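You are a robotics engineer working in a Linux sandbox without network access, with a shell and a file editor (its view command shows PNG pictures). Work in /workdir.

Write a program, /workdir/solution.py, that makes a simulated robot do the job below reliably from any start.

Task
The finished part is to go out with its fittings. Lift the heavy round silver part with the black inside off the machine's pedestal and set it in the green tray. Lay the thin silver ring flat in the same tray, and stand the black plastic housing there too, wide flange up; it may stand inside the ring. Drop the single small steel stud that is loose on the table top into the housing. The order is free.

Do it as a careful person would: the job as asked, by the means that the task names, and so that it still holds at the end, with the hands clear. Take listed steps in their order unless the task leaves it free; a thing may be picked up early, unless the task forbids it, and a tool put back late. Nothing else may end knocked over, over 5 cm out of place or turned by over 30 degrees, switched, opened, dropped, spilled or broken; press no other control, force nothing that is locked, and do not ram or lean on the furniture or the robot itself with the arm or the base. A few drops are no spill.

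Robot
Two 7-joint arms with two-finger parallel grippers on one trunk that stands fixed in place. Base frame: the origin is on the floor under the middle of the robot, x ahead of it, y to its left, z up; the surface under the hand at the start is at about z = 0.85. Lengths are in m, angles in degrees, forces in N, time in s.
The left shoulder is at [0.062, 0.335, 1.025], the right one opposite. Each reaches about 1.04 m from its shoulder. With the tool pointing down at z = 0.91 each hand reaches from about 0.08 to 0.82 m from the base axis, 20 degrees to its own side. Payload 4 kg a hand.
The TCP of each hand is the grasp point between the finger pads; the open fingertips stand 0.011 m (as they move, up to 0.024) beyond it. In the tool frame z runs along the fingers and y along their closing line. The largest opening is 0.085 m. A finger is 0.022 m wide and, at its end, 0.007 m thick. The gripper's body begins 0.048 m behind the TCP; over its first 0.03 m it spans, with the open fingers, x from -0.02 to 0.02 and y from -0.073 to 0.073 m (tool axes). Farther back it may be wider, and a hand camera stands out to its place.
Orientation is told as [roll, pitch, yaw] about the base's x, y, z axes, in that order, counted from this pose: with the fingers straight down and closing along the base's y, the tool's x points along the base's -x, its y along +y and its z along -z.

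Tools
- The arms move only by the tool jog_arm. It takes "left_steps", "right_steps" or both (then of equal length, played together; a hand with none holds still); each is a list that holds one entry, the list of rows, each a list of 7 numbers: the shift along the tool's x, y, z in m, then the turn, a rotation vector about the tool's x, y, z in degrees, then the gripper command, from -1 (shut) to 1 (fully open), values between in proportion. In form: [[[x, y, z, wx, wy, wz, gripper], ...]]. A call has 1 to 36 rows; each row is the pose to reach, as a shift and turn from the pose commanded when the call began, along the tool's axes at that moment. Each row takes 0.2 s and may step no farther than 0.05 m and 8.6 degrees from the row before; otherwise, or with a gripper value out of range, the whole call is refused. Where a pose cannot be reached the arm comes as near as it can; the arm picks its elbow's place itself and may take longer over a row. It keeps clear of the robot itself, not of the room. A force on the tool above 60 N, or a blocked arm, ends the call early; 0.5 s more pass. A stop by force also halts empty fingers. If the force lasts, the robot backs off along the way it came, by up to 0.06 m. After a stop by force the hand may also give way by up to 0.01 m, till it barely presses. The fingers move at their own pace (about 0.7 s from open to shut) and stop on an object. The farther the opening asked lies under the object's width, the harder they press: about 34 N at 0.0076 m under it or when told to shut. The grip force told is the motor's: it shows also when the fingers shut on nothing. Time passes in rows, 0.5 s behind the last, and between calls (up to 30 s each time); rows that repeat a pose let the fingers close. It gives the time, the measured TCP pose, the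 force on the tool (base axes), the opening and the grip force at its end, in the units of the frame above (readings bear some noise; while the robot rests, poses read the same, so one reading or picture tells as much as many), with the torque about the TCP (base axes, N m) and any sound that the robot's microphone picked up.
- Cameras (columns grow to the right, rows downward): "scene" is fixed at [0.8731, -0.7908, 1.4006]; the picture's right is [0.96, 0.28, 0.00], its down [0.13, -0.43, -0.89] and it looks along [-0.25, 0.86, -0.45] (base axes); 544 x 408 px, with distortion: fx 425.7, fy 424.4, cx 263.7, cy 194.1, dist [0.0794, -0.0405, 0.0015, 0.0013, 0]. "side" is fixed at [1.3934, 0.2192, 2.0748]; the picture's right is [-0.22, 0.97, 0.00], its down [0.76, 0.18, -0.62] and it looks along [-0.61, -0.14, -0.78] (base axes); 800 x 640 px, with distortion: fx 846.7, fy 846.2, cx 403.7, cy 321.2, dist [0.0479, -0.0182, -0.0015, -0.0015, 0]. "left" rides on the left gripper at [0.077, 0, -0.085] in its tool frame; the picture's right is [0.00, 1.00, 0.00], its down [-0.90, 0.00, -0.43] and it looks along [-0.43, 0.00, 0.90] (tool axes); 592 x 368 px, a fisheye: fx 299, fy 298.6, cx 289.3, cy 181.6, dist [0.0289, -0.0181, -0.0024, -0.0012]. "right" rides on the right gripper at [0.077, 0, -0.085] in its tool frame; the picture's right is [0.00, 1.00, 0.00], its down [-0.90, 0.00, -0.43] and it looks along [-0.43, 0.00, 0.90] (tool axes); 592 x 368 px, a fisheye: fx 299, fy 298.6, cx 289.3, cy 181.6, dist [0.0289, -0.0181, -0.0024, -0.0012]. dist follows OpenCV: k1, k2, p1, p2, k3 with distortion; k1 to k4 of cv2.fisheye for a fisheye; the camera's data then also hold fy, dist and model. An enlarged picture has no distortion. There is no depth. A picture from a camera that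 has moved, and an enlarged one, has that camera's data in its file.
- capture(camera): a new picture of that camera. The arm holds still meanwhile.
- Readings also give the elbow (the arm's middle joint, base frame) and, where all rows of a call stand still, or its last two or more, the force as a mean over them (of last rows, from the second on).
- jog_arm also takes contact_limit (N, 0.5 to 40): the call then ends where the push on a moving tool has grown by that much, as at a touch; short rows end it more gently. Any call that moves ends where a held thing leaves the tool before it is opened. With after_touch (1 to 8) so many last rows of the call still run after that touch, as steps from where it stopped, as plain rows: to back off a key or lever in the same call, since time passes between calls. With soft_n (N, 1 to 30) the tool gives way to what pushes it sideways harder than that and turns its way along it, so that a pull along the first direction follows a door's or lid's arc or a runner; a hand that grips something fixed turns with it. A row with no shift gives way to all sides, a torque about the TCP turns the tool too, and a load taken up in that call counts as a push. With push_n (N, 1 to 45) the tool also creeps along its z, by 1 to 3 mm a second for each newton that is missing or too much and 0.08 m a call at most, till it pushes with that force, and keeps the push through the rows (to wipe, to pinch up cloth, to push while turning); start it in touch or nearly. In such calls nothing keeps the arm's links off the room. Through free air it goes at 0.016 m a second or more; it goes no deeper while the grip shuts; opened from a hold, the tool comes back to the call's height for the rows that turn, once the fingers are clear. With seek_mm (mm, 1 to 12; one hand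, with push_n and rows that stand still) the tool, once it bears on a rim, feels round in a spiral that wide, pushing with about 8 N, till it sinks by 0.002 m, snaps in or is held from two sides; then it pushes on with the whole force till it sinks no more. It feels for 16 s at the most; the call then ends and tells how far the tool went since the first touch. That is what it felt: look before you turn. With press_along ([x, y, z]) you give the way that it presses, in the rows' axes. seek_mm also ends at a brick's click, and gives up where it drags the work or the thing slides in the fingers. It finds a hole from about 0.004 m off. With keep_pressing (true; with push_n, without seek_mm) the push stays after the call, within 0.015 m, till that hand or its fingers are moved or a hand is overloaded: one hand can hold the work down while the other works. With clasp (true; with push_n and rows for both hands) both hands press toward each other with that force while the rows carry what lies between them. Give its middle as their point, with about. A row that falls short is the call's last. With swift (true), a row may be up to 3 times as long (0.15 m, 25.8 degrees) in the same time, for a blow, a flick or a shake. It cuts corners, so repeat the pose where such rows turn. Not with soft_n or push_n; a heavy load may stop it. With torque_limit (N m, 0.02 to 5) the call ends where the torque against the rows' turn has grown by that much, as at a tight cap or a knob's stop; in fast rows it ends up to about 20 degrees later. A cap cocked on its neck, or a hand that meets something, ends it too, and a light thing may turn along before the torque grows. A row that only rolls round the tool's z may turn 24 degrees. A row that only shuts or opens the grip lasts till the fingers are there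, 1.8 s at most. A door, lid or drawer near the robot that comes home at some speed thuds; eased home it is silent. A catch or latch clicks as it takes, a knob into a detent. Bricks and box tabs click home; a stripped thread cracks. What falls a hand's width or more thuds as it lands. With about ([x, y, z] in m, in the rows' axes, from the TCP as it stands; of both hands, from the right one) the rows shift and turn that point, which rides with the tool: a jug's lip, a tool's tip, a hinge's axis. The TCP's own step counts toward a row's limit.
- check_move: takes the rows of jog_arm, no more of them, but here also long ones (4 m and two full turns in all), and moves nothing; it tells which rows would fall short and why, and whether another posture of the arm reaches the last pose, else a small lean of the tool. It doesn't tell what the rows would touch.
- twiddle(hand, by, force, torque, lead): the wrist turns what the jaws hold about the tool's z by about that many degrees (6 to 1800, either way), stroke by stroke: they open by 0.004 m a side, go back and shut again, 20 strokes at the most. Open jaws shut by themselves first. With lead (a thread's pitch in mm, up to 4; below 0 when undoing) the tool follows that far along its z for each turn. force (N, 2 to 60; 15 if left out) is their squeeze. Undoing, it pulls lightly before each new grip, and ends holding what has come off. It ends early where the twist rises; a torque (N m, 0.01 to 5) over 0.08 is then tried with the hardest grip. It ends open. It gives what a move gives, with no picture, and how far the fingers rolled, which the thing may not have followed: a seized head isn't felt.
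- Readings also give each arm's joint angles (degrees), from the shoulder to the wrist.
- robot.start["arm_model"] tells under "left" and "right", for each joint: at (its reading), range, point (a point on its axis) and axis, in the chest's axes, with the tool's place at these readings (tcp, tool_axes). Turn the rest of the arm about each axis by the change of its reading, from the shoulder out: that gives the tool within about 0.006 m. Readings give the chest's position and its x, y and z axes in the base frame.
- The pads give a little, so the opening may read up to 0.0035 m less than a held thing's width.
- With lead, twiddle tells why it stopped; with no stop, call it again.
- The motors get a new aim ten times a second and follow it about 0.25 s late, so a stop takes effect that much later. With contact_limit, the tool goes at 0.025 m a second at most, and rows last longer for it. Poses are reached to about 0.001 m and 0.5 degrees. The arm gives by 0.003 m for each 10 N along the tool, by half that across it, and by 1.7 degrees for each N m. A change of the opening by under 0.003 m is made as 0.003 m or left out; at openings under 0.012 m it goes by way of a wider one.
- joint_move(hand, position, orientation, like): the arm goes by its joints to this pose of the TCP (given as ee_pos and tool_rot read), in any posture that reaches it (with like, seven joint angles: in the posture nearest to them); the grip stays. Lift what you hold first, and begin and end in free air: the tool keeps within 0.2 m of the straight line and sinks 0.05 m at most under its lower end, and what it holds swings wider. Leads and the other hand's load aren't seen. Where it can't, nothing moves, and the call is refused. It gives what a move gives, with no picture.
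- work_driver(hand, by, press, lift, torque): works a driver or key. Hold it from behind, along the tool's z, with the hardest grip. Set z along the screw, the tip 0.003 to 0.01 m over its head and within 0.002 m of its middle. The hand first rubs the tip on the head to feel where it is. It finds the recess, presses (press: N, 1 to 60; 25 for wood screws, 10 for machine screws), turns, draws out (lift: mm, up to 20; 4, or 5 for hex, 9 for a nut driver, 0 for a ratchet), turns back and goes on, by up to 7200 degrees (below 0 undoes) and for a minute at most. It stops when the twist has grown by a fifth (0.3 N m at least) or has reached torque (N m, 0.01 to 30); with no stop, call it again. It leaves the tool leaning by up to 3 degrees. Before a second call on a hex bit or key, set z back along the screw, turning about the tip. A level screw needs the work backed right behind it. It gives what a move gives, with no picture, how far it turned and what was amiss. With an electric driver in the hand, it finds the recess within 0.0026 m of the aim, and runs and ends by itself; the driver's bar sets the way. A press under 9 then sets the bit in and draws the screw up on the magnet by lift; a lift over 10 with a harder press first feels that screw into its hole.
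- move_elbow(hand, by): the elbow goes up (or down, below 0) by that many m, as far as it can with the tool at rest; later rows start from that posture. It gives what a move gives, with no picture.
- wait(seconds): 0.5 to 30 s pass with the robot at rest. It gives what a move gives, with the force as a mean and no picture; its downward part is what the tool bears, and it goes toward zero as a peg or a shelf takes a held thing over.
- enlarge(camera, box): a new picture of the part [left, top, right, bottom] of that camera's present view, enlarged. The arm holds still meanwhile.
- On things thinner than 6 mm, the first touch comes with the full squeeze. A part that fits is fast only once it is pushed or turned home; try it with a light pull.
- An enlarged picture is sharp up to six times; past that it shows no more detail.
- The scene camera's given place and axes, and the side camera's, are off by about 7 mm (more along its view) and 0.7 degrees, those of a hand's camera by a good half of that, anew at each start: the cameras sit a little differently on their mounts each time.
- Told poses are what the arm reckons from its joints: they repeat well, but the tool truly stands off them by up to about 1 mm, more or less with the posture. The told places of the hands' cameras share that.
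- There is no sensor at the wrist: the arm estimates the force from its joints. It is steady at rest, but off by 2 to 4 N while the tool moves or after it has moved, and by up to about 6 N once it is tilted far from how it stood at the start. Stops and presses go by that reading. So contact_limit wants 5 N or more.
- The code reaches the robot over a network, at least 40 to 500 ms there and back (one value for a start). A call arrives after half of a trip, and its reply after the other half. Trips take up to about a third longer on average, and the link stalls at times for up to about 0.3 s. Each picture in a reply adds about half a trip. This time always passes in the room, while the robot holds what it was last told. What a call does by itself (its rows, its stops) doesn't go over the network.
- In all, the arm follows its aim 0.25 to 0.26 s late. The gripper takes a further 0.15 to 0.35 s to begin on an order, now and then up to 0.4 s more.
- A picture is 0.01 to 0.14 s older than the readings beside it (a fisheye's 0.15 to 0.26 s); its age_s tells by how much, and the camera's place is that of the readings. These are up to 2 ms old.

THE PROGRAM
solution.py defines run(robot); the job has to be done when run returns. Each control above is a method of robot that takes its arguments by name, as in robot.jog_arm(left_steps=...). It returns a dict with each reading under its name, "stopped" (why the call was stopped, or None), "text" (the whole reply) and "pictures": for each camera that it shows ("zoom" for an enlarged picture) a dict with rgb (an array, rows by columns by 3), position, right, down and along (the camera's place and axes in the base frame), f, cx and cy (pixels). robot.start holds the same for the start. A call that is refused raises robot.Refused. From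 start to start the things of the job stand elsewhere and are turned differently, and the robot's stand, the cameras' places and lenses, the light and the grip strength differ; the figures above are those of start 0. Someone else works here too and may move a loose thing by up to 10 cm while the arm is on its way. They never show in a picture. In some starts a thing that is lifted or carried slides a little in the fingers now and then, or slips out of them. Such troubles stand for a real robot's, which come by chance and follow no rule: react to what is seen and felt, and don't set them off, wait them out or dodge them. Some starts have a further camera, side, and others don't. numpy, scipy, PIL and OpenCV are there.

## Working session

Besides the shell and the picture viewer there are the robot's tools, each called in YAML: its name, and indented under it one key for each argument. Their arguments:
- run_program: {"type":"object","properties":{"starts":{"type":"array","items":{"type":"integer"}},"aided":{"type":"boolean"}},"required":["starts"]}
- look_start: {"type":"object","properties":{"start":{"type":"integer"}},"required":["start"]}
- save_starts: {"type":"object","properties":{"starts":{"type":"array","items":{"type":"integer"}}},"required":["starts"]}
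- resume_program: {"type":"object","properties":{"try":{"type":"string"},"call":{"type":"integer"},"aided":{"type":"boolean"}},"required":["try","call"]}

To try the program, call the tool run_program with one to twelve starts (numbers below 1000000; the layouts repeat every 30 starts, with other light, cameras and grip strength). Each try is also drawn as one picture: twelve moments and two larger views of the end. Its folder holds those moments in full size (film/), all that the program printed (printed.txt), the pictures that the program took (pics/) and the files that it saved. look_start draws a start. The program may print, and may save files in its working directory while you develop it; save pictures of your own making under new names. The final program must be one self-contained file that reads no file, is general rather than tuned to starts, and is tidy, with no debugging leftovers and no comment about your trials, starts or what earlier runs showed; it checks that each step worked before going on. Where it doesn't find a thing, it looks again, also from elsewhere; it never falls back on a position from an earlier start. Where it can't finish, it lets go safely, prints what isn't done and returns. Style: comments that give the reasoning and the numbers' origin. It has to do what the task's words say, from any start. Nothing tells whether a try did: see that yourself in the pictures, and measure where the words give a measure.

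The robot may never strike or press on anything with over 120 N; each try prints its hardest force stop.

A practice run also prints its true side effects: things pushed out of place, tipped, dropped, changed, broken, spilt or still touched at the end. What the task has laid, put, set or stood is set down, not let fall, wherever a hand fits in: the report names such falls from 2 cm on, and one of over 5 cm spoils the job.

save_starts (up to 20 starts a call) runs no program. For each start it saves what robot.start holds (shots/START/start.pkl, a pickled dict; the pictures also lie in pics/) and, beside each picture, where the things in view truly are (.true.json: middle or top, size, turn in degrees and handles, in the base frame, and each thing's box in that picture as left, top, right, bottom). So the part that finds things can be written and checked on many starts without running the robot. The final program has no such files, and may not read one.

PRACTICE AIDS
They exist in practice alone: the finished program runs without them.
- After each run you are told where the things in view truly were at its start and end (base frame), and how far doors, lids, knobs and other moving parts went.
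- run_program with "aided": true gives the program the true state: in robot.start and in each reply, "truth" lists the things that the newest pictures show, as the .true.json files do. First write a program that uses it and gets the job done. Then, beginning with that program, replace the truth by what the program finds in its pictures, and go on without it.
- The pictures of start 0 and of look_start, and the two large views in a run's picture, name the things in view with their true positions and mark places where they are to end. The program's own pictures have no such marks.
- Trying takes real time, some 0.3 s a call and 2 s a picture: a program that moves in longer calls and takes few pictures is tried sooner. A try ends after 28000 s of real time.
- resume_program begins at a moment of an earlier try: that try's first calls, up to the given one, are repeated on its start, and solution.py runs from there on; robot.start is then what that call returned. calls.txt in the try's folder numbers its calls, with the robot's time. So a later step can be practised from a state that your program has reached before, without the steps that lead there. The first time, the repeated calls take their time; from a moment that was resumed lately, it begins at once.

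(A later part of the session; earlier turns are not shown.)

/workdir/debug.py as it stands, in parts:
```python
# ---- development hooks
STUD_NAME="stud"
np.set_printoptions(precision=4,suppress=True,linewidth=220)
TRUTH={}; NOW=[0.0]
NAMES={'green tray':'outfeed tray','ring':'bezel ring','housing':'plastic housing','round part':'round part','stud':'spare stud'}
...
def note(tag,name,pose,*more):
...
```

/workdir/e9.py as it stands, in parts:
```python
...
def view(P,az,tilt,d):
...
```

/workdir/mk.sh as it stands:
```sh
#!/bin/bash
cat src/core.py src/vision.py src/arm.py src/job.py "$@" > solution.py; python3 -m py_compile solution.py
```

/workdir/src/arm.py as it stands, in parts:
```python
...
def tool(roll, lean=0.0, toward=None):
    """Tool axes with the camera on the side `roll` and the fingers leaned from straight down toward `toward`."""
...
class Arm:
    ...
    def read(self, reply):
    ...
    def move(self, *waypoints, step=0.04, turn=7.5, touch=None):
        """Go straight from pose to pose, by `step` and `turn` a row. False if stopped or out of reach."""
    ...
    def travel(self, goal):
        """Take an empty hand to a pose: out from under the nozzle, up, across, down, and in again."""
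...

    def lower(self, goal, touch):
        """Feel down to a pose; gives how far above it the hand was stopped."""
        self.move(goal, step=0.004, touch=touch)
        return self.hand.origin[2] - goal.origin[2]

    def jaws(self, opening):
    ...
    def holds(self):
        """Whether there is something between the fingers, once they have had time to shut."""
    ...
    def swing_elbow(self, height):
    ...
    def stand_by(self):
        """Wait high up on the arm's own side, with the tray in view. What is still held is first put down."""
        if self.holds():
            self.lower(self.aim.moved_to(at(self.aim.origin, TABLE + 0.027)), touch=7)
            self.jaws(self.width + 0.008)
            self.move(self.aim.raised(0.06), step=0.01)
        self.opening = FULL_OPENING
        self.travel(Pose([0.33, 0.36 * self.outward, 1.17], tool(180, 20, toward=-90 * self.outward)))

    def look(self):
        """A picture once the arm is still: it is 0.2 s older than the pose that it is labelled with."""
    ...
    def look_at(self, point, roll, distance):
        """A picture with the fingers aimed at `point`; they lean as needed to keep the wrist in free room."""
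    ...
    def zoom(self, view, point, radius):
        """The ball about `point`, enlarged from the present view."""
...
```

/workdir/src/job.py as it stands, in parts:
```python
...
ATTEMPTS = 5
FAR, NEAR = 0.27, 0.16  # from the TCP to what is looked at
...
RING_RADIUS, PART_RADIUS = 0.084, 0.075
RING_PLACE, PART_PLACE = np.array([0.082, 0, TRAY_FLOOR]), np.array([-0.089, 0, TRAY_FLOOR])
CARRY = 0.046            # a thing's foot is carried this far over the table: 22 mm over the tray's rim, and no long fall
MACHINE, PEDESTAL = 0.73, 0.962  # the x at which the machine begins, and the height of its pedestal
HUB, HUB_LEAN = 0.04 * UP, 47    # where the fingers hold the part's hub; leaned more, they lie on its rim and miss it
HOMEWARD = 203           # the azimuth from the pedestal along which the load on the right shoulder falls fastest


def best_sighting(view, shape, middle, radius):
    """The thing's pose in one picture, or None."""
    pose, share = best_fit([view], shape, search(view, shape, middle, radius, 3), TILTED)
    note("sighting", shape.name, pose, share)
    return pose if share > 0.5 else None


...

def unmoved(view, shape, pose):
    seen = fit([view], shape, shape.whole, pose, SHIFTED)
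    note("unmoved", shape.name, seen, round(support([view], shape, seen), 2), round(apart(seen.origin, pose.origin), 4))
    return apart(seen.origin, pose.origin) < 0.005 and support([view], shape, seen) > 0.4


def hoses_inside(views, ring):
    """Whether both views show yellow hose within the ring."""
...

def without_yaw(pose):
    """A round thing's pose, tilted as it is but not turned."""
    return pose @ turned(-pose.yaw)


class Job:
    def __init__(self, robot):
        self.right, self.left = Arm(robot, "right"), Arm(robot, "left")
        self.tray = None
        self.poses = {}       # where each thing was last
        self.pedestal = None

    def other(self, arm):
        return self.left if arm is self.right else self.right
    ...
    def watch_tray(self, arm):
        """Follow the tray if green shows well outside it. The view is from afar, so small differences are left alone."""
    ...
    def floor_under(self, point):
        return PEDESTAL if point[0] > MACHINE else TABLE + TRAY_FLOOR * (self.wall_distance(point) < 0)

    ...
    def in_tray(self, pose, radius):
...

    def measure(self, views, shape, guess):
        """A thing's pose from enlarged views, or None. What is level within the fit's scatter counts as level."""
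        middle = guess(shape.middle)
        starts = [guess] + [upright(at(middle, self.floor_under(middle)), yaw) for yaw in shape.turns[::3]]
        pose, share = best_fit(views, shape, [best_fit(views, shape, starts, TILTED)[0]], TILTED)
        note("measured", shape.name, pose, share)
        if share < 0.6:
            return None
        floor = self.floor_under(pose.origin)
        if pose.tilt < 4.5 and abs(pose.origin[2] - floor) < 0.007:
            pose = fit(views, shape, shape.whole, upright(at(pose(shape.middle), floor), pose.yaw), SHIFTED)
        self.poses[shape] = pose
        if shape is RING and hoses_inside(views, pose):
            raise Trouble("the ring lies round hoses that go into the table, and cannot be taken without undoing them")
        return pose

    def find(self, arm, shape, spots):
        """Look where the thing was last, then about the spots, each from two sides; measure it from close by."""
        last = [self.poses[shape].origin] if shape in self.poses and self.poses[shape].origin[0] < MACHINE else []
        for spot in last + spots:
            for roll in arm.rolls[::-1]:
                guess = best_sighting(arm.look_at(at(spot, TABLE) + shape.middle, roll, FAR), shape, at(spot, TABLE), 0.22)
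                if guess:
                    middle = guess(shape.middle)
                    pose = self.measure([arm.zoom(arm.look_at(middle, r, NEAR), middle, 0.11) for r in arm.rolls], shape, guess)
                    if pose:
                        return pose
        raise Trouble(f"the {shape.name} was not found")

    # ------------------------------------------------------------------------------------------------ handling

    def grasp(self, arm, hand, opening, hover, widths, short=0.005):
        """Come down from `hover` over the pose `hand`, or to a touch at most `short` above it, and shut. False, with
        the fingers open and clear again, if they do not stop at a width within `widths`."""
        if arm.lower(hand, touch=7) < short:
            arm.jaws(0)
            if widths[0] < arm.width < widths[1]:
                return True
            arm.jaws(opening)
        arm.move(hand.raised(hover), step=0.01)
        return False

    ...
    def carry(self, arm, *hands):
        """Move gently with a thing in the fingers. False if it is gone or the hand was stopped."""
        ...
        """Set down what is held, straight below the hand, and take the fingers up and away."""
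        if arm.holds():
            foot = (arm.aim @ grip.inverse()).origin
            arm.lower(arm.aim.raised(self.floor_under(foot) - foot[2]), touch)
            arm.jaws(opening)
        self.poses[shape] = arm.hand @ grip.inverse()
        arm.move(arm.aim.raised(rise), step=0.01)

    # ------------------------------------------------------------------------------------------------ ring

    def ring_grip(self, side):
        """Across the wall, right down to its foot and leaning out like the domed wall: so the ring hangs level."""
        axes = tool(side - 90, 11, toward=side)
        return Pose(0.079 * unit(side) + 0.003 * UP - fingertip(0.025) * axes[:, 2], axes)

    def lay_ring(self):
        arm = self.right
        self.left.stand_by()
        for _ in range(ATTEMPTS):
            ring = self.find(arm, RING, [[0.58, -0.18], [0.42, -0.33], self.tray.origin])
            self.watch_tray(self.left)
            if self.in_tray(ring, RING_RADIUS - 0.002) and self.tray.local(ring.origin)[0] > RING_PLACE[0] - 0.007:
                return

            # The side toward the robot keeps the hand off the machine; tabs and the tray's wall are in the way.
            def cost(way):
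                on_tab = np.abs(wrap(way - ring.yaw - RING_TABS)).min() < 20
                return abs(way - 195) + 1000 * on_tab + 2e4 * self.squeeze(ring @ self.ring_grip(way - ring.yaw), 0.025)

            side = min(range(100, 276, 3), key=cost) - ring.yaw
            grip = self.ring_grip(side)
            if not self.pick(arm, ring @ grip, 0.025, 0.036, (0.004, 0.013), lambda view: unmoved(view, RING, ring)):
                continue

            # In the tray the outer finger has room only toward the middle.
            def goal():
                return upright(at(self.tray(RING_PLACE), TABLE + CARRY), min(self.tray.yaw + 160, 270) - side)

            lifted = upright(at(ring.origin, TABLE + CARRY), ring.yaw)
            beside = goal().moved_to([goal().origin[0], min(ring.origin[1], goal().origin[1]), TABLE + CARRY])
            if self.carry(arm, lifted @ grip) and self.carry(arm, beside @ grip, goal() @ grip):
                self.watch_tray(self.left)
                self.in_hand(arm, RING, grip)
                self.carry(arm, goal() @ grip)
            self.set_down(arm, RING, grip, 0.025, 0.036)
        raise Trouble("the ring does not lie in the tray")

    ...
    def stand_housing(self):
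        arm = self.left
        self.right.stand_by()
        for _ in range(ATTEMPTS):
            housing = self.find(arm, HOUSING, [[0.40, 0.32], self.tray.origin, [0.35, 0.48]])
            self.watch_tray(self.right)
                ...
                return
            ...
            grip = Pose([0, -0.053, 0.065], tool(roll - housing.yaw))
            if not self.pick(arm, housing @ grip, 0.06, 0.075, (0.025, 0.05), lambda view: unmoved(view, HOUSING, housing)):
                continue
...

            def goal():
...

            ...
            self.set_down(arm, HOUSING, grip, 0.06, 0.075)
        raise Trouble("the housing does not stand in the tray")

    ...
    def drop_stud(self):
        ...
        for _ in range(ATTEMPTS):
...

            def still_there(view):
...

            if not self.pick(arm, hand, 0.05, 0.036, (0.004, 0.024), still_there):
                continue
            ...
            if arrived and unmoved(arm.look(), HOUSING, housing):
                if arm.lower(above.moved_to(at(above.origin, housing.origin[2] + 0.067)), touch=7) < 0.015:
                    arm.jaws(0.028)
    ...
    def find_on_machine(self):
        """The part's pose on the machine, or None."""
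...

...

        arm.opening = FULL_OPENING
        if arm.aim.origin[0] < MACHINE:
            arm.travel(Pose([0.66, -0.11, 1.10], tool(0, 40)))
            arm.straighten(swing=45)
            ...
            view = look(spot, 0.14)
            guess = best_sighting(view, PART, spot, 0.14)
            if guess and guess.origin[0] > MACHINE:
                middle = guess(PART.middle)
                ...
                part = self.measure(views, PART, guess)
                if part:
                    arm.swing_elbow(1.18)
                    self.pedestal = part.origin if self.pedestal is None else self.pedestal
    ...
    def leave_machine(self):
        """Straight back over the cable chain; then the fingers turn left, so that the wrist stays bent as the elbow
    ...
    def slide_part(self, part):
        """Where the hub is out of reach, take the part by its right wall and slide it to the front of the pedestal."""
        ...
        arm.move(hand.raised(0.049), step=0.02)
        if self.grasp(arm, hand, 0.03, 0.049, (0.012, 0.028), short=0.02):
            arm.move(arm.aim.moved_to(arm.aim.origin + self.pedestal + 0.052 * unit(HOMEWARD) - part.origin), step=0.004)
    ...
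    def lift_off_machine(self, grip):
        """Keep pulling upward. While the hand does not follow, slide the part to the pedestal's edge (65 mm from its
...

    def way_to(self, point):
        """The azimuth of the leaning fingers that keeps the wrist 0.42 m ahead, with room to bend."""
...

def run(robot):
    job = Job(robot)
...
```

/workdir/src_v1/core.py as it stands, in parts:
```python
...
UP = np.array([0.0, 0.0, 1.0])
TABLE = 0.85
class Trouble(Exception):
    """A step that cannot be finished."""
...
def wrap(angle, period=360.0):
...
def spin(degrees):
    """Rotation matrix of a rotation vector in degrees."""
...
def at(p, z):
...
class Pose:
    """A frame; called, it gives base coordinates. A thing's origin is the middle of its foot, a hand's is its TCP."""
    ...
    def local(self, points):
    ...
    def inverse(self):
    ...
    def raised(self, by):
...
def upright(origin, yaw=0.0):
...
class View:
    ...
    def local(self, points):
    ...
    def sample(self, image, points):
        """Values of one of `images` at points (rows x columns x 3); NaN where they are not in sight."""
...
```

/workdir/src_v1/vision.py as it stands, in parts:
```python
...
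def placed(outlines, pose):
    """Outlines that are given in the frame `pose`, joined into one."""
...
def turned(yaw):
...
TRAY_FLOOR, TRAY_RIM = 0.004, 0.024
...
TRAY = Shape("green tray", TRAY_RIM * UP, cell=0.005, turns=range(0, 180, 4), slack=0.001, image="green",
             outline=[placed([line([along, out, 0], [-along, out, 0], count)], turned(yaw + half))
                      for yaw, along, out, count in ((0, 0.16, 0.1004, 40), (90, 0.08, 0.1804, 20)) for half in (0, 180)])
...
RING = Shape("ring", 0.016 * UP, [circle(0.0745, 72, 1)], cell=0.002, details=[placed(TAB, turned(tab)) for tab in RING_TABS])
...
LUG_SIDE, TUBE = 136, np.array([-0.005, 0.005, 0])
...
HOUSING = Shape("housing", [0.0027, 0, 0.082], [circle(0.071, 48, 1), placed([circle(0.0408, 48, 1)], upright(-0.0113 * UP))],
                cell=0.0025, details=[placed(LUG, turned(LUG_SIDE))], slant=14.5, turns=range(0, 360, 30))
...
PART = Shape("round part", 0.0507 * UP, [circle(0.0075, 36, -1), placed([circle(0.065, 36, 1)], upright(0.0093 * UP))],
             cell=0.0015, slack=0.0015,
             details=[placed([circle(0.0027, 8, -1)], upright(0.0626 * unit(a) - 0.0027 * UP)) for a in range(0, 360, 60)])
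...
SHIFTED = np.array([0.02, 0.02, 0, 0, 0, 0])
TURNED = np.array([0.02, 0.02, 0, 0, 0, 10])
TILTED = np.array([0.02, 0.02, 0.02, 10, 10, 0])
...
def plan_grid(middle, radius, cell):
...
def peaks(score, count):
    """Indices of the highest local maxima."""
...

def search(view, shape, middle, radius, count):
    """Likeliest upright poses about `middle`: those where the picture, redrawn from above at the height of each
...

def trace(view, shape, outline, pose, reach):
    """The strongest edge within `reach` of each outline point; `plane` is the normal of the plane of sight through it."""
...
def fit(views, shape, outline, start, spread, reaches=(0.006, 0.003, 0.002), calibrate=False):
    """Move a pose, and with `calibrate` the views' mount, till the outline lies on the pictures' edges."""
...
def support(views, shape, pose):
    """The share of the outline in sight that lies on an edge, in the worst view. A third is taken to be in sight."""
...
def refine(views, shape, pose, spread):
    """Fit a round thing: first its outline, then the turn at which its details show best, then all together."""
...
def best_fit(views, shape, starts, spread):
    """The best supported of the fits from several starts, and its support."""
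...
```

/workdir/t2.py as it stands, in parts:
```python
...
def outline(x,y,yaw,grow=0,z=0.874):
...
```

```bash
cd /workdir && cat > x5.py <<'E'

def _run(robot):
    job=Job(robot); arm=job.right
    arm.opening=0
    def tr(tag):
        r=robot.capture(camera='right'); t=TRUTH['round part']
        print(NOW[0],tag,'tilt',t['tilt'],'local',np.round(arm.hand.local(np.array(t['centre']))*1000,1),arm.width,np.round(arm.hand.origin,3))
        return arm.width>0.05
    tr('start')
    arm.read(robot.wait(seconds=6))
    if not tr('waited'): return
    y,z=arm.aim.origin[1:]
    for x in (0.85,0.80,0.75,0.70,0.62):
        job.carry(arm,Pose([x,y,z],tool(0,58)))
        if not tr('moved'): return
    job.carry(arm,Pose([0.62,y,z],tool(35,58))); arm.swing_elbow(1.38)
    if not tr('turned'): return
    job.carry(arm,Pose([0.62,y,0.95],tool(35,58)))
    if not tr('down'): return
    for lean in (55,52,49,46,43,40,37,34):
        job.carry(arm,Pose([0.62,y,0.95],tool(35,lean)))
        if not tr(f'lean {lean}'): return
E
./mk.sh debug.py x5.py
```

```text
(no output)
```

resume_program:
  try: "029_start28"
  call: 59
  aided: true

```text
start 28: the program ran to its end; ended at 100 s after 13 calls; force stops 0; side effects: round part was dropped, not set down; round part was let fall 14 cm into its place; picture: runs/031_start28/film.png
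truly, at the start (base frame, m): round part middle [0.98, -0.185, 0.992], turned -90.0 degrees; outfeed tray top [0.42, 0.001, 0.854], turned -90.0 degrees; bezel ring middle [0.561, -0.328, 0.865], turned -88.0 degrees; plastic housing middle [0.508, 0.303, 0.9], turned -9.0 degrees; spare stud middle [0.316, -0.294, 0.86], turned -6.0 degrees; outfeed tray middle [0.42, 0.001, 0.862], turned -90.0 degrees
truly, at the end (base frame, m): round part middle [0.642, -0.217, 0.894], turned -98.0 degrees; outfeed tray top [0.42, 0.001, 0.854], turned -90.0 degrees; bezel ring middle [0.561, -0.328, 0.865], turned -88.0 degrees; plastic housing middle [0.508, 0.303, 0.9], turned -9.0 degrees; spare stud middle [0.316, -0.294, 0.86], turned -6.0 degrees; first chain link middle [0.824, -0.115, 0.933], turned to 2.7 degrees (shut -4.0, open 46.0); second chain link middle [0.824, -0.085, 0.933], turned to -4.0 degrees (shut -4.0, open 46.0); tenth chain link middle [0.824, -0.205, 0.861], turned to 0.0 degrees (shut -4.0, open 46.0); eleventh chain link middle [0.824, -0.235, 0.861], turned to -0.0 degrees (shut -4.0, open 46.0); ninth chain link middle [0.824, -0.175, 0.861], turned to 0.0 degrees (shut -4.0, open 46.0); third chain link middle [0.824, -0.06, 0.923], turned to 45.5 degrees (shut -4.0, open 46.0); twelfth chain link middle [0.824, -0.265, 0.861], turned to -0.0 degrees (shut -4.0, open 46.0); eighth chain link middle [0.824, -0.145, 0.861], turned to 0.0 degrees (shut -4.0, open 46.0); last chain link middle [0.824, -0.295, 0.861], turned to -0.0 degrees (shut -4.0, open 46.0); seventh chain link middle [0.824, -0.115, 0.861], turned to -0.0 degrees (shut -4.0, open 46.0); fourth chain link middle [0.824, -0.049, 0.897], turned to 45.6 degrees (shut -4.0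, open 46.0)
truly, parts that move: swing clamp turns from 0 (shut) to 90 (open) degrees: 0 at the start, 0 to 0 on the way, 0 at the end; slide carriage slides from 0 (shut) to 308 (open) mm: 0.1 at the start, 0.1 to 0.1 on the way, 0.1 at the end; clamp rod slides from 0 (shut) to 24 (open) mm: 0.6 at the start, 0.6 to 0.6 on the way, 0.6 at the end; first chain link turns from -4 (shut) to 46 (open) degrees: 2.7 at the start, 2.7 to 2.7 on the way, 2.7 at the end; second chain link turns from -4 (shut) to 46 (open) degrees: -4 at the start, -4 to -4 on the way, -4 at the end; eleventh chain link turns from -4 (shut) to 46 (open) degrees: -0 at the start, -0 to -0 on the way, -0 at the end; third chain link turns from -4 (shut) to 46 (open) degrees: 45.5 at the start, 45.5 to 45.5 on the way, 45.5 at the end; twelfth chain link turns from -4 (shut) to 46 (open) degrees: -0 at the start, -0 to -0 on the way, -0 at the end
83.0 start tilt 11 local [-11.4  -3.   19.8] 0.0616 [ 0.908 -0.214  1.065]
89.8 waited tilt 11 local [-11.5  -3.1  19.8] 0.0616 [ 0.908 -0.214  1.065]
  91.5   #4 r [ 0.8499 -0.2136  1.0657] [0.3, 58.4, -179.6] w0.0616 g41.6 F[0.0, 2.5, -14.9]   [48, 72, 103, 80, -109, 58, 42]
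91.5 moved tilt 11 local [-11.   -2.6  19.8] 0.0616 [ 0.85  -0.214  1.066]
  93.9   #6 r [ 0.7998 -0.214   1.0649] [0.0, 58.5, -179.8] w0.0616 g41.4 F[-1.3, 3.5, -14.6]   [54, 71, 105, 91, -110, 60, 48]
93.9 moved tilt 11 local [-12.   -3.   20.5] 0.0616 [ 0.8   -0.214  1.065]
  95.6   #8 r [ 0.7498 -0.2142  1.0643] [0.0, 58.5, -179.9] w0.0616 g41.8 F[-0.7, 3.1, -14.5]   [60, 69, 107, 100, -110, 62, 53]
95.6 moved tilt 11 local [-11.5  -3.2  20.2] 0.0616 [ 0.75  -0.214  1.064]
  97.3   #10 r [ 0.6999 -0.2143  1.0642] [-0.1, 58.4, -179.9] w0.0616 g41.6 F[-0.3, 3.4, -14.8]   [66, 68, 110, 109, -109, 64, 58]
97.3 moved tilt 11 local [-11.4  -3.2  20. ] 0.0616 [ 0.7   -0.214  1.064]
  99.7   #12 r [ 0.6205 -0.2144  1.0656] [-0.1, 58.2, 179.8] w0.0084 g1.9 F[-1.5, 2.7, -1.5] stopped in row 6 (right hand): the held thing left the tool; the commanded pose is now the  [75, 66, 117, 122, -105, 66, 63]
99.7 moved tilt 11 local [-134.5    2.7  108.7] 0.0084 [ 0.62  -0.214  1.066]
```

```bash
cd /workdir && python3 - <<'E'
s=open('src/vision.py').read()
old=s[s.index('def search('):s.index('def trace(')]
new='''def search(view, shape, surface, radius, count):
    """Likeliest poses standing on the frame `surface`: those where the picture, redrawn from above at the height of
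    each outline point, slopes the way that the outline says."""
    margin = int(shape.radius / shape.cell) + 2
    grid = plan_grid(np.zeros(3), radius + margin * shape.cell, shape.cell)
    size = len(grid) - 2 * margin
    heights = np.round(shape.outline[:, 2] / 0.004) * 0.004
    slopes = {}
    for height in set(heights):
        slope = np.gradient(cv2.GaussianBlur(view.sample(shape.image, surface(grid + height * UP)), (5, 5), 1))
        slopes[height] = np.nan_to_num(slope / (np.hypot(*slope) + 0.04))  # a glare counts no more than a plain edge
    scores = np.zeros((len(shape.turns), size, size), np.float32)
    for score, turn in zip(scores, shape.turns):
        for row, height in zip(placed([shape.outline], turned(turn)).astype(np.float32), heights):
            i, j = np.round(row[:2] / shape.cell).astype(int) + margin
            for slope, share in zip(slopes[height], row[3:5]):
                score += share * slope[i:i + size, j:j + size]
    return [surface @ upright(grid[i + margin, j + margin], shape.turns[scores[:, i, j].argmax()])
            for i, j in peaks(scores.max(0), count)]


'''
s=s.replace(old,new); open('src/vision.py','w').write(s)

s=open('src/job.py').read()
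def rep(a,b,new):
    global s
    i=s.index(a); j=s.index(b,i); s=s[:i]+new+s[j:]
rep('def best_sighting(','def unmoved(','''def on_table(*spots):
    return [upright(at(spot, TABLE)) for spot in spots]


def best_sighting(view, shape, surface, radius):
    """The thing's pose in one picture, or None."""
    pose, share = best_fit([view], shape, search(view, shape, surface, radius, 3), TILTED)
    note("sighting", shape.name, pose, share)
    return pose if share > 0.5 else None


def tray_in(view, middle):
    """The tray's pose in one picture, with its x toward the robot's left, or None."""
    tray = fit([view], TRAY, TRAY.whole, search(view, TRAY, *on_table(middle), 0.22, 1)[0], TURNED, (0.012, 0.006, 0.003))
    return upright(tray.origin, tray.yaw % 180) if support([view], TRAY, tray) > 0.3 else None


''')
rep('def without_yaw(','class Job:','''def with_yaw(pose, yaw):
    """The pose turned about its own axis."""
    return pose @ turned(yaw - pose.yaw)


''')
s=s.replace('''        return PEDESTAL if point[0] > MACHINE else''','''        return PEDESTAL if on_machine(point) else''')
s=s.replace('''def on_table(*spots):''','''def on_machine(point):
    return point[0] > MACHINE and point[2] > CHAIN_TOP - 0.02


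def on_table(*spots):''')
s=s.replace('''MACHINE, PEDESTAL = 0.73, 0.962  # the x at which the machine begins, and the height of its pedestal
''','''MACHINE = 0.73           # the x at which the machine begins, with its cable chain
CHAIN_TOP, PEDESTAL = 0.944, 0.962
''')
rep('    def measure(self','    # ------------------------------------------------------------------------------------------------ handling','''    def measure(self, views, shape, guess):
        """A thing's pose from enlarged views, or None. It may lie on something, as on the tray's rim. What is level
        within the fit's scatter counts as level."""
        middle = guess(shape.middle)
        foot = at(middle, self.floor_under(guess.origin))
        starts = [guess] + [upright(foot, yaw) for yaw in shape.turns[::3]]
        starts += [search(views[0], shape, upright(foot + height * UP), 0.03, 1)[0] for height in (0, TRAY_RIM / 2, TRAY_RIM)]
        pose, share = best_fit(views, shape, [best_fit(views, shape, starts, TILTED)[0]], TILTED)
        note("measured", shape.name, pose, share)
        if share < 0.6:
            return None
        floor = self.floor_under(pose.origin)
        if pose.tilt < 4.5 and abs(pose.origin[2] - floor) < 0.007:
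            pose = fit(views, shape, shape.whole, upright(at(pose(shape.middle), floor), pose.yaw), SHIFTED)
        self.poses[shape] = pose
        if shape is RING and hoses_inside(views, pose):
            raise Trouble("the ring lies round hoses that go into the table, and cannot be taken without undoing them")
        return pose

    def find(self, arm, shape, surfaces):
        """Look where the thing was last, then on the other surfaces, each from two sides; measure it from close by."""
        last = on_table(self.poses[shape].origin) if shape in self.poses and self.poses[shape].origin[0] < MACHINE else []
        for surface in last + surfaces:
            for roll in arm.rolls[::-1]:
                guess = best_sighting(arm.look_at(surface(shape.middle), roll, FAR), shape, surface, 0.22)
                if guess:
                    middle = guess(shape.middle)
                    pose = self.measure([arm.zoom(arm.look_at(middle, r, NEAR), middle, 0.11) for r in arm.rolls], shape, guess)
                    if pose:
                        return pose
        raise Trouble(f"the {shape.name} was not found")

''')
rep('    def grasp(self','    # ------------------------------------------------------------------------------------------------ ring','''    def grasp(self, arm, hand, widths, short=0.005):
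        """Feel the way to the pose `hand`, or to a touch at most `short` before it, and shut. False, with the fingers
        open and back where they were, if they do not stop at a width within `widths`."""
        start, opening = arm.aim, arm.opening
        if arm.feel(hand, touch=7) < short:
            arm.jaws(0)
            if widths[0] < arm.width < widths[1]:
                return True
            arm.jaws(opening)
        arm.move(start, step=0.01)
        return False

    def pick(self, arm, thing, grip, opening, hover, widths, still_there, short=0.005):
        """Go to `hover` over a thing, see that nobody has moved it meanwhile, and grasp it."""
        arm.opening = opening
        return arm.travel(thing @ grip.raised(hover)) and still_there(arm.look()) and self.grasp(arm, thing @ grip, widths, short)

    def carry(self, arm, *hands):
        """Move gently with a thing in the fingers. False if it is gone or the hand was stopped."""
        held = arm.width
        return arm.move(*hands, step=0.015, turn=4) and arm.width > held / 2

    def in_hand(self, arm, shape, grip):
        """The grip as it is now, since things slide in the fingers."""
        expected = arm.hand @ grip.inverse()
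        views = [arm.zoom(arm.look(), expected(shape.middle), 0.1)]
        pose, share = best_fit(views, shape, [refine(views, shape, expected, TILTED)], TILTED)
        note("in hand", shape.name, pose, share, pose(shape.middle) - expected(shape.middle))
        return with_yaw(pose, expected.yaw).inverse() @ arm.hand if share > 0.55 and shape is PART else grip

    def bring(self, arm, shape, grip, path, place, yaw):
        """Carry a thing through the poses `path` to over its place in the tray, and there aim it anew. Gives the grip."""

        def over_place():
            return upright(at(self.tray(place), TABLE + CARRY), yaw)

        if all(self.carry(arm, pose @ grip) for pose in [*path, over_place()]):
            self.watch_tray(self.other(arm))
            grip = self.in_hand(arm, shape, grip)
            self.carry(arm, over_place() @ grip)
        return grip

    def set_down(self, arm, shape, grip, opening, rise, touch=8):
        """Set down what is still held, straight below the hand, and take the fingers up and away."""
        if arm.holds():
            foot = (arm.aim @ grip.inverse()).origin
            arm.feel(arm.aim.raised(self.floor_under(foot) - foot[2]), touch)
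            arm.jaws(opening)
        self.poses[shape] = arm.hand @ grip.inverse()
        arm.move(arm.aim.raised(rise), step=0.01)

''')
s=s.replace('self.find(arm, RING, [[0.58, -0.18], [0.42, -0.33], self.tray.origin])','self.find(arm, RING, on_table([0.58, -0.18], [0.42, -0.33], self.tray.origin))')
rep('            if not self.pick(arm, ring @ grip','        raise Trouble("the ring does','''            if self.pick(arm, ring, grip, 0.025, 0.036, (0.004, 0.013), lambda view: unmoved(view, RING, ring)):
                # It comes in along the tray, clear of the hoses. There the outer finger has room only toward the middle.
                place, yaw = self.tray(RING_PLACE), min(self.tray.yaw + 160, 270) - side
                path = [lifted(ring), upright([place[0], min(ring.origin[1], place[1]), TABLE + CARRY], (ring.yaw + yaw) / 2)]
                grip = self.bring(arm, RING, grip, path, RING_PLACE, yaw)
                self.set_down(arm, RING, grip, 0.025, 0.036)
''')
s=s.replace('''def with_yaw(''','''def lifted(pose):
    return upright(at(pose.origin, TABLE + CARRY), pose.yaw)


def with_yaw(''')
s=s.replace('self.find(arm, HOUSING, [[0.40, 0.32], self.tray.origin, [0.35, 0.48]])','self.find(arm, HOUSING, on_table([0.40, 0.32], self.tray.origin, [0.35, 0.48]))')
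rep('            if not self.pick(arm, housing @ grip','        raise Trouble("the housing does','''            if self.pick(arm, housing, grip, 0.06, 0.075, (0.025, 0.05), lambda view: unmoved(view, HOUSING, housing)):
                # Its lug would stand in the part's way, so it is turned off the tray's middle.
                turns = np.arange(180, 360, 5) - roll
                turn = min(turns[np.abs(wrap(housing.yaw + turns + LUG_SIDE - self.tray.yaw)) < 115], key=abs)
                grip = self.bring(arm, HOUSING, grip, [lifted(housing)], HOUSING_PLACE, housing.yaw + turn)
                self.set_down(arm, HOUSING, grip, 0.06, 0.075)
''')
s=s.replace('''RING_PLACE, PART_PLACE = np.array([0.082, 0, TRAY_FLOOR]), np.array([-0.089, 0, TRAY_FLOOR])''','''RING_PLACE, HOUSING_PLACE, PART_PLACE = (np.array([along, 0, TRAY_FLOOR]) for along in (0.082, 0.087, -0.089))''')
s=s.replace('''if not self.pick(arm, hand, 0.05, 0.036, (0.004, 0.024), still_there):''','''if not self.pick(arm, upright(np.zeros(3)), hand, 0.05, 0.036, (0.004, 0.024), still_there):''')
s=s.replace('arm.lower(above','arm.feel(above')
s=s.replace('''            guess = best_sighting(view, PART, spot, 0.14)
            if guess and guess.origin[0] > MACHINE:''','''            guess = best_sighting(view, PART, upright(spot), 0.14)
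            if guess and on_machine(guess.origin):''')
s=s.replace('''                if part:
                    arm.swing_elbow(1.18)''','''                if part and on_machine(part.origin):
                    arm.swing_elbow(1.18)''')
s=s.replace("if self.grasp(arm, hand, 0.03, 0.049, (0.012, 0.028), short=0.02):","if self.grasp(arm, hand, (0.012, 0.028), short=0.02):")
rep('    def way_to(','def run(','''    def take_from_machine(self, part):
        """Take the part by its hub with leaning fingers, which touch down 11 mm before the pose asked, and bring it."""
        arm = self.right
        part = with_yaw(part, 0)
        hand = part @ Pose([-0.0064, 0, 0.038], tool(0, HUB_LEAN))
        arm.jaws(0.069)
        if arm.move(hand.raised(0.045), step=0.02) and self.grasp(arm, hand, HUB_WIDTHS, short=0.016):
            grip = part.inverse() @ arm.hand
            if self.lift_off_machine(grip) and self.leave_machine():
                # In the tray the fingers point so that the wrist, 0.226 m behind them, is 0.42 m ahead with room to bend.
                yaw = np.degrees(np.arccos(np.clip((self.tray(PART_PLACE)[0] - 0.42) / 0.226, -0.6, 0.6)))
                low = lifted(arm.aim @ grip.inverse())
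                grip = self.bring(arm, PART, grip, [low], PART_PLACE, yaw)
            self.set_down(arm, PART, grip, 0.072, 0.06, touch=22)

    def take_from_table(self, part):
        """Take the part by its hub with the fingers along its axis, each in a gap between two spokes, and bring it."""
        arm = self.right
        roll = min(part.yaw + 90 + np.arange(-300, 300, 60), key=lambda roll: abs(roll - 20))
        grip = Pose(0.038 * UP, tool(roll - part.yaw))
        if self.pick(arm, part, grip, 0.074, 0.045, HUB_WIDTHS, lambda view: unmoved(view, PART, part), short=0.008):
            grip = part.inverse() @ arm.hand
            clear = part @ upright(0.025 * UP)  # if it leans on the chain, it comes away from it before it is levelled
            level = upright(at(clear(HUB) - [0.04 * (part.tilt > 20), 0, 0], max(clear.origin[2], TABLE + CARRY)), part.yaw)
            grip = self.bring(arm, PART, grip, [clear, level, lifted(level)], PART_PLACE, part.yaw)
            self.set_down(arm, PART, grip, 0.074, 0.05, touch=22)

    def set_part(self):
        arm = self.right
        self.left.stand_by()
        for _ in range(ATTEMPTS + 1):
            part = None
            if PART not in self.poses or self.poses[PART].origin[0] > MACHINE - 0.02:
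                part = self.find_on_machine()
            if part is None:
                surfaces = on_table([0.6, -0.15], self.tray.origin)
                if self.pedestal is not None:  # fallen off the chain, 0.18 m before the pedestal, it leans against it
                    surfaces.insert(0, Pose(at(self.pedestal - [0.215, 0.02, 0], TABLE + 0.053), spin([0, -45, 0])))
                part = self.find(arm, PART, surfaces)
            self.watch_tray(self.left)
            if self.in_tray(part, PART_RADIUS - 0.002):
                return
            if not on_machine(part.origin):
                self.take_from_table(part)
            elif part.origin[0] > 0.955:
                self.slide_part(part)
            else:
                self.take_from_machine(part)
        raise Trouble("the round part is not in the tray")


''')
s=s.replace('''HOMEWARD = 203''','''HUB_WIDTHS = 0.059, 0.066         # the hub reads 0.062; less, and the fingers have only its rounded edge
HOMEWARD = 203''')
open('src/job.py','w').write(s)
s=open('src/arm.py').read()
s=s.replace('''    def lower(self, goal, touch):
        """Feel down to a pose; gives how far above it the hand was stopped."""
        self.move(goal, step=0.004, touch=touch)
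        return self.hand.origin[2] - goal.origin[2]''','''    def feel(self, goal, touch):
        """Go slowly to a pose, up to a push of `touch` newtons; gives how far before it the hand was stopped."""
        self.move(goal, step=0.004, touch=touch)
        return np.linalg.norm(self.hand.origin - goal.origin)''').replace('self.lower(','self.feel(')
open('src/arm.py','w').write(s)
E
cat > x5.py <<'E'

def _run(robot):
    job=Job(robot); arm=job.right
    arm.mount=np.array([-0.0008,-0.0002,0.0013,0.2179,-0.1584,-0.2518]); job.tray=upright([0.4208,0.0008,0.85],90); job.pedestal=np.array([0.9792,-0.1872,0.962])
    job.poses[PART]=upright([0.735,-0.214,1.01]); arm.opening=0
    try: job.set_part()
    except Trouble as t: print(t)
    job.right.stand_by()
E
./mk.sh debug.py x5.py
```

```text
(no output)
```

resume_program:
  try: "029_start28"
  call: 62
  aided: true

```text
start 28: the program ran to its end; ended at 223 s after 81 calls; force stops 0; side effects: none; picture: runs/032_start28/film.png
truly, at the start (base frame, m): round part middle [0.98, -0.185, 0.992], turned -90.0 degrees; outfeed tray top [0.42, 0.001, 0.854], turned -90.0 degrees; bezel ring middle [0.561, -0.328, 0.865], turned -88.0 degrees; plastic housing middle [0.508, 0.303, 0.9], turned -9.0 degrees; spare stud middle [0.316, -0.294, 0.86], turned -6.0 degrees; outfeed tray middle [0.42, 0.001, 0.862], turned -90.0 degrees
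truly, at the end (base frame, m): round part middle [0.418, -0.086, 0.884], turned -69.0 degrees; outfeed tray top [0.42, 0.001, 0.854], turned -90.0 degrees; bezel ring middle [0.56, -0.329, 0.865], turned -88.0 degrees; plastic housing middle [0.508, 0.303, 0.9], turned -9.0 degrees; spare stud middle [0.316, -0.294, 0.86], turned -6.0 degrees
truly, parts that move: swing clamp turns from 0 (shut) to 90 (open) degrees: 0 at the start, 0 to 0 on the way, 0 at the end; slide carriage slides from 0 (shut) to 308 (open) mm: 0.1 at the start, 0.1 to 0.1 on the way, 0.1 at the end; clamp rod slides from 0 (shut) to 24 (open) mm: 0.6 at the start, 0.6 to 0.6 on the way, 0.6 at the end; first chain link turns from -4 (shut) to 46 (open) degrees: 2.7 at the start, 2.7 to 2.7 on the way, 2.7 at the end; second chain link turns from -4 (shut) to 46 (open) degrees: -4 at the start, -4 to -4 on the way, -4 at the end; eleventh chain link turns from -4 (shut) to 46 (open) degrees: -0 at the start, -0 to -0 on the way, -0 at the end; third chain link turns from -4 (shut) to 46 (open) degrees: 45.5 at the start, 45.5 to 45.5 on the way, 45.5 at the end; twelfth chain link turns from -4 (shut) to 46 (open) degrees: -0 at the start, -0 to -0 on the way, -0 at the end
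 sighting round part: [ 0.8074 -0.222   0.9713] t1.3 y69.4 0.3929 | true [0.623,-0.188,0.894] t12 y-68.0
 115.0 sighting round part: [ 0.9094 -0.2145  0.9638] t3.5 y5.3 0.4112 | true [0.623,-0.188,0.894] t12 y-68.0
 124.1   #16 r [ 0.62   -0.1501  1.09  ] [0.0, 47.0, -144.9] w0.0853 g0.0 F[-0.7, 3.0, -1.6]   [-43, 32, -77, 101, 42, 27, -13]
 130.4 #18 jm r [ 0.61 -0.21  1.18] [-19.  25. -61.  68.  37.  77. -36.] -> [ 20.  16.   5.  69.   6.  70. -16.]  [ 0.1 -0.2  0.6]
 131.6 sighting round part: [ 0.657  -0.1897  0.842 ] t47.9 y123.0 0.4333 | true [0.623,-0.188,0.894] t12 y-68.0
 136.3 sighting round part: [ 0.8359 -0.1195  0.9845] t54.3 y99.3 0.5275 | true [0.623,-0.188,0.894] t12 y-68.0
 148.3 measured round part: [ 0.7834 -0.125   0.9793] t20.5 y74.9 0.3583 | true [0.623,-0.188,0.894] t12 y-68.0
 153.5 sighting round part: [ 0.6102 -0.1693  0.8784] t24.8 y88.2 0.55 | true [0.623,-0.188,0.894] t12 y-68.0
 163.8 measured round part: [ 0.6228 -0.1956  0.8687] t11.0 y32.7 0.9833 | true [0.623,-0.188,0.894] t12 y-68.0
 170.7 unmoved round part: [ 0.6245 -0.195   0.8687] t11.0 y32.7 0.94 0.0018 | true [0.623,-0.188,0.894] t12 y-68.0
 175.7   #52 r [ 0.6242 -0.1884  0.9061] [10.7, -2.6, -177.1] w0.062 g41.7 F[-0.3, 0.4, 0.0]   [22, 48, 7, 61, 5, 77, -15]
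 177.5   #53 r [ 0.6247 -0.1842  0.9307] [10.7, -2.8, -177.1] w0.062 g41.5 F[0.2, 1.4, -12.6]   [22, 47, 7, 58, 5, 81, -15]
 178.7   #54 r [ 0.6249 -0.1823  0.9342] [0.1, -0.2, -177.3] w0.062 g41.6 F[0.2, 1.6, -13.7]   [16, 42, 3, 65, -2, 73, -11]
 183.3   #55 r [ 0.4215 -0.0881  0.9338] [0.0, -0.2, -177.4] w0.062 g41.5 F[-0.1, 1.8, -13.8]   [34, 24, 0, 98, 0, 58, -31]
 185.7 in hand round part: [ 0.4223 -0.0888  0.8958] t1.7 y32.5 0.8793 [0.0013 0.0009 0.0001] | true [0.420,-0.085,0.923] t1 y-69.0
 187.2   #61 r [ 0.4188 -0.0883  0.9349] [-1.4, 0.1, -177.4] w0.062 g41.5 F[-0.4, 1.0, -14.4]   [33, 23, 0, 100, -1, 57, -30]
 188.4   #62 r [ 0.4191 -0.0883  0.9343] [-1.4, 0.1, -177.4] w0.062 g41.6 F[-0.6, 0.8, -14.5]   [33, 23, 0, 100, -1, 57, -30]
 191.3   #63 r [ 0.4194 -0.0878  0.8955] [-0.9, 0.1, -177.3] w0.062 g41.3 F[1.5, 0.6, -8.1]   [35, 26, 2, 103, -2, 51, -29]
 198.6 sighting round part: [ 0.4214 -0.0883  0.8612] t0.2 y92.6 0.8583 | true [0.418,-0.086,0.884] t0 y-69.0
 208.1 measured round part: [ 0.4193 -0.088   0.8569] t0.9 y32.5 0.9583 | true [0.418,-0.086,0.884] t0 y-69.0
 222.7 #81 jm r [ 0.33 -0.36  1.17] [ 93. -43.  55.  90.  20. 102. 145.] -> [ 77. -28.  66.  90.   6.  97. 168.]  [0.2 0.5 0.4]
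```

```bash
cd /workdir && python3 - <<'E'
s=open('src/job.py').read()
s=s.replace('''        last = on_table(self.poses[shape].origin) if shape in self.poses and self.poses[shape].origin[0] < MACHINE else []
''','''        last = on_table(np.minimum(self.poses[shape].origin, [0.66, 1, 1])) if shape in self.poses else []
''')
s=s.replace('''        if arm.aim.origin[0] < MACHINE:
            arm.swing_elbow(1.38)''','''        if held and arm.elbow[2] < 1.35:
            arm.swing_elbow(1.38)''')
open('src/job.py','w').write(s)
s=open('debug.py').read()
s=s.replace('print(','_p(').replace('STUD_NAME="stud"','''STUD_NAME="stud"
def _p(*a):
    with open('log.txt','a') as f: print(*a,file=f)''')
open('debug.py','w').write(s)
E
cat > pr.sh <<'E'
#!/bin/bash
# pr.sh NNN_startS
cut -c1-260 runs/$1/log.txt | sed 's/stopped in row/ST/; s/ (\(left\|right\) hand)//; s/the force on the tool changed by as much as was asked[^[]*/touch /; s/; the commanded[^[]*/ /; s/   */ /g' | grep -v " jm "
E
./mk.sh debug.py
```

```text
(no output)
```

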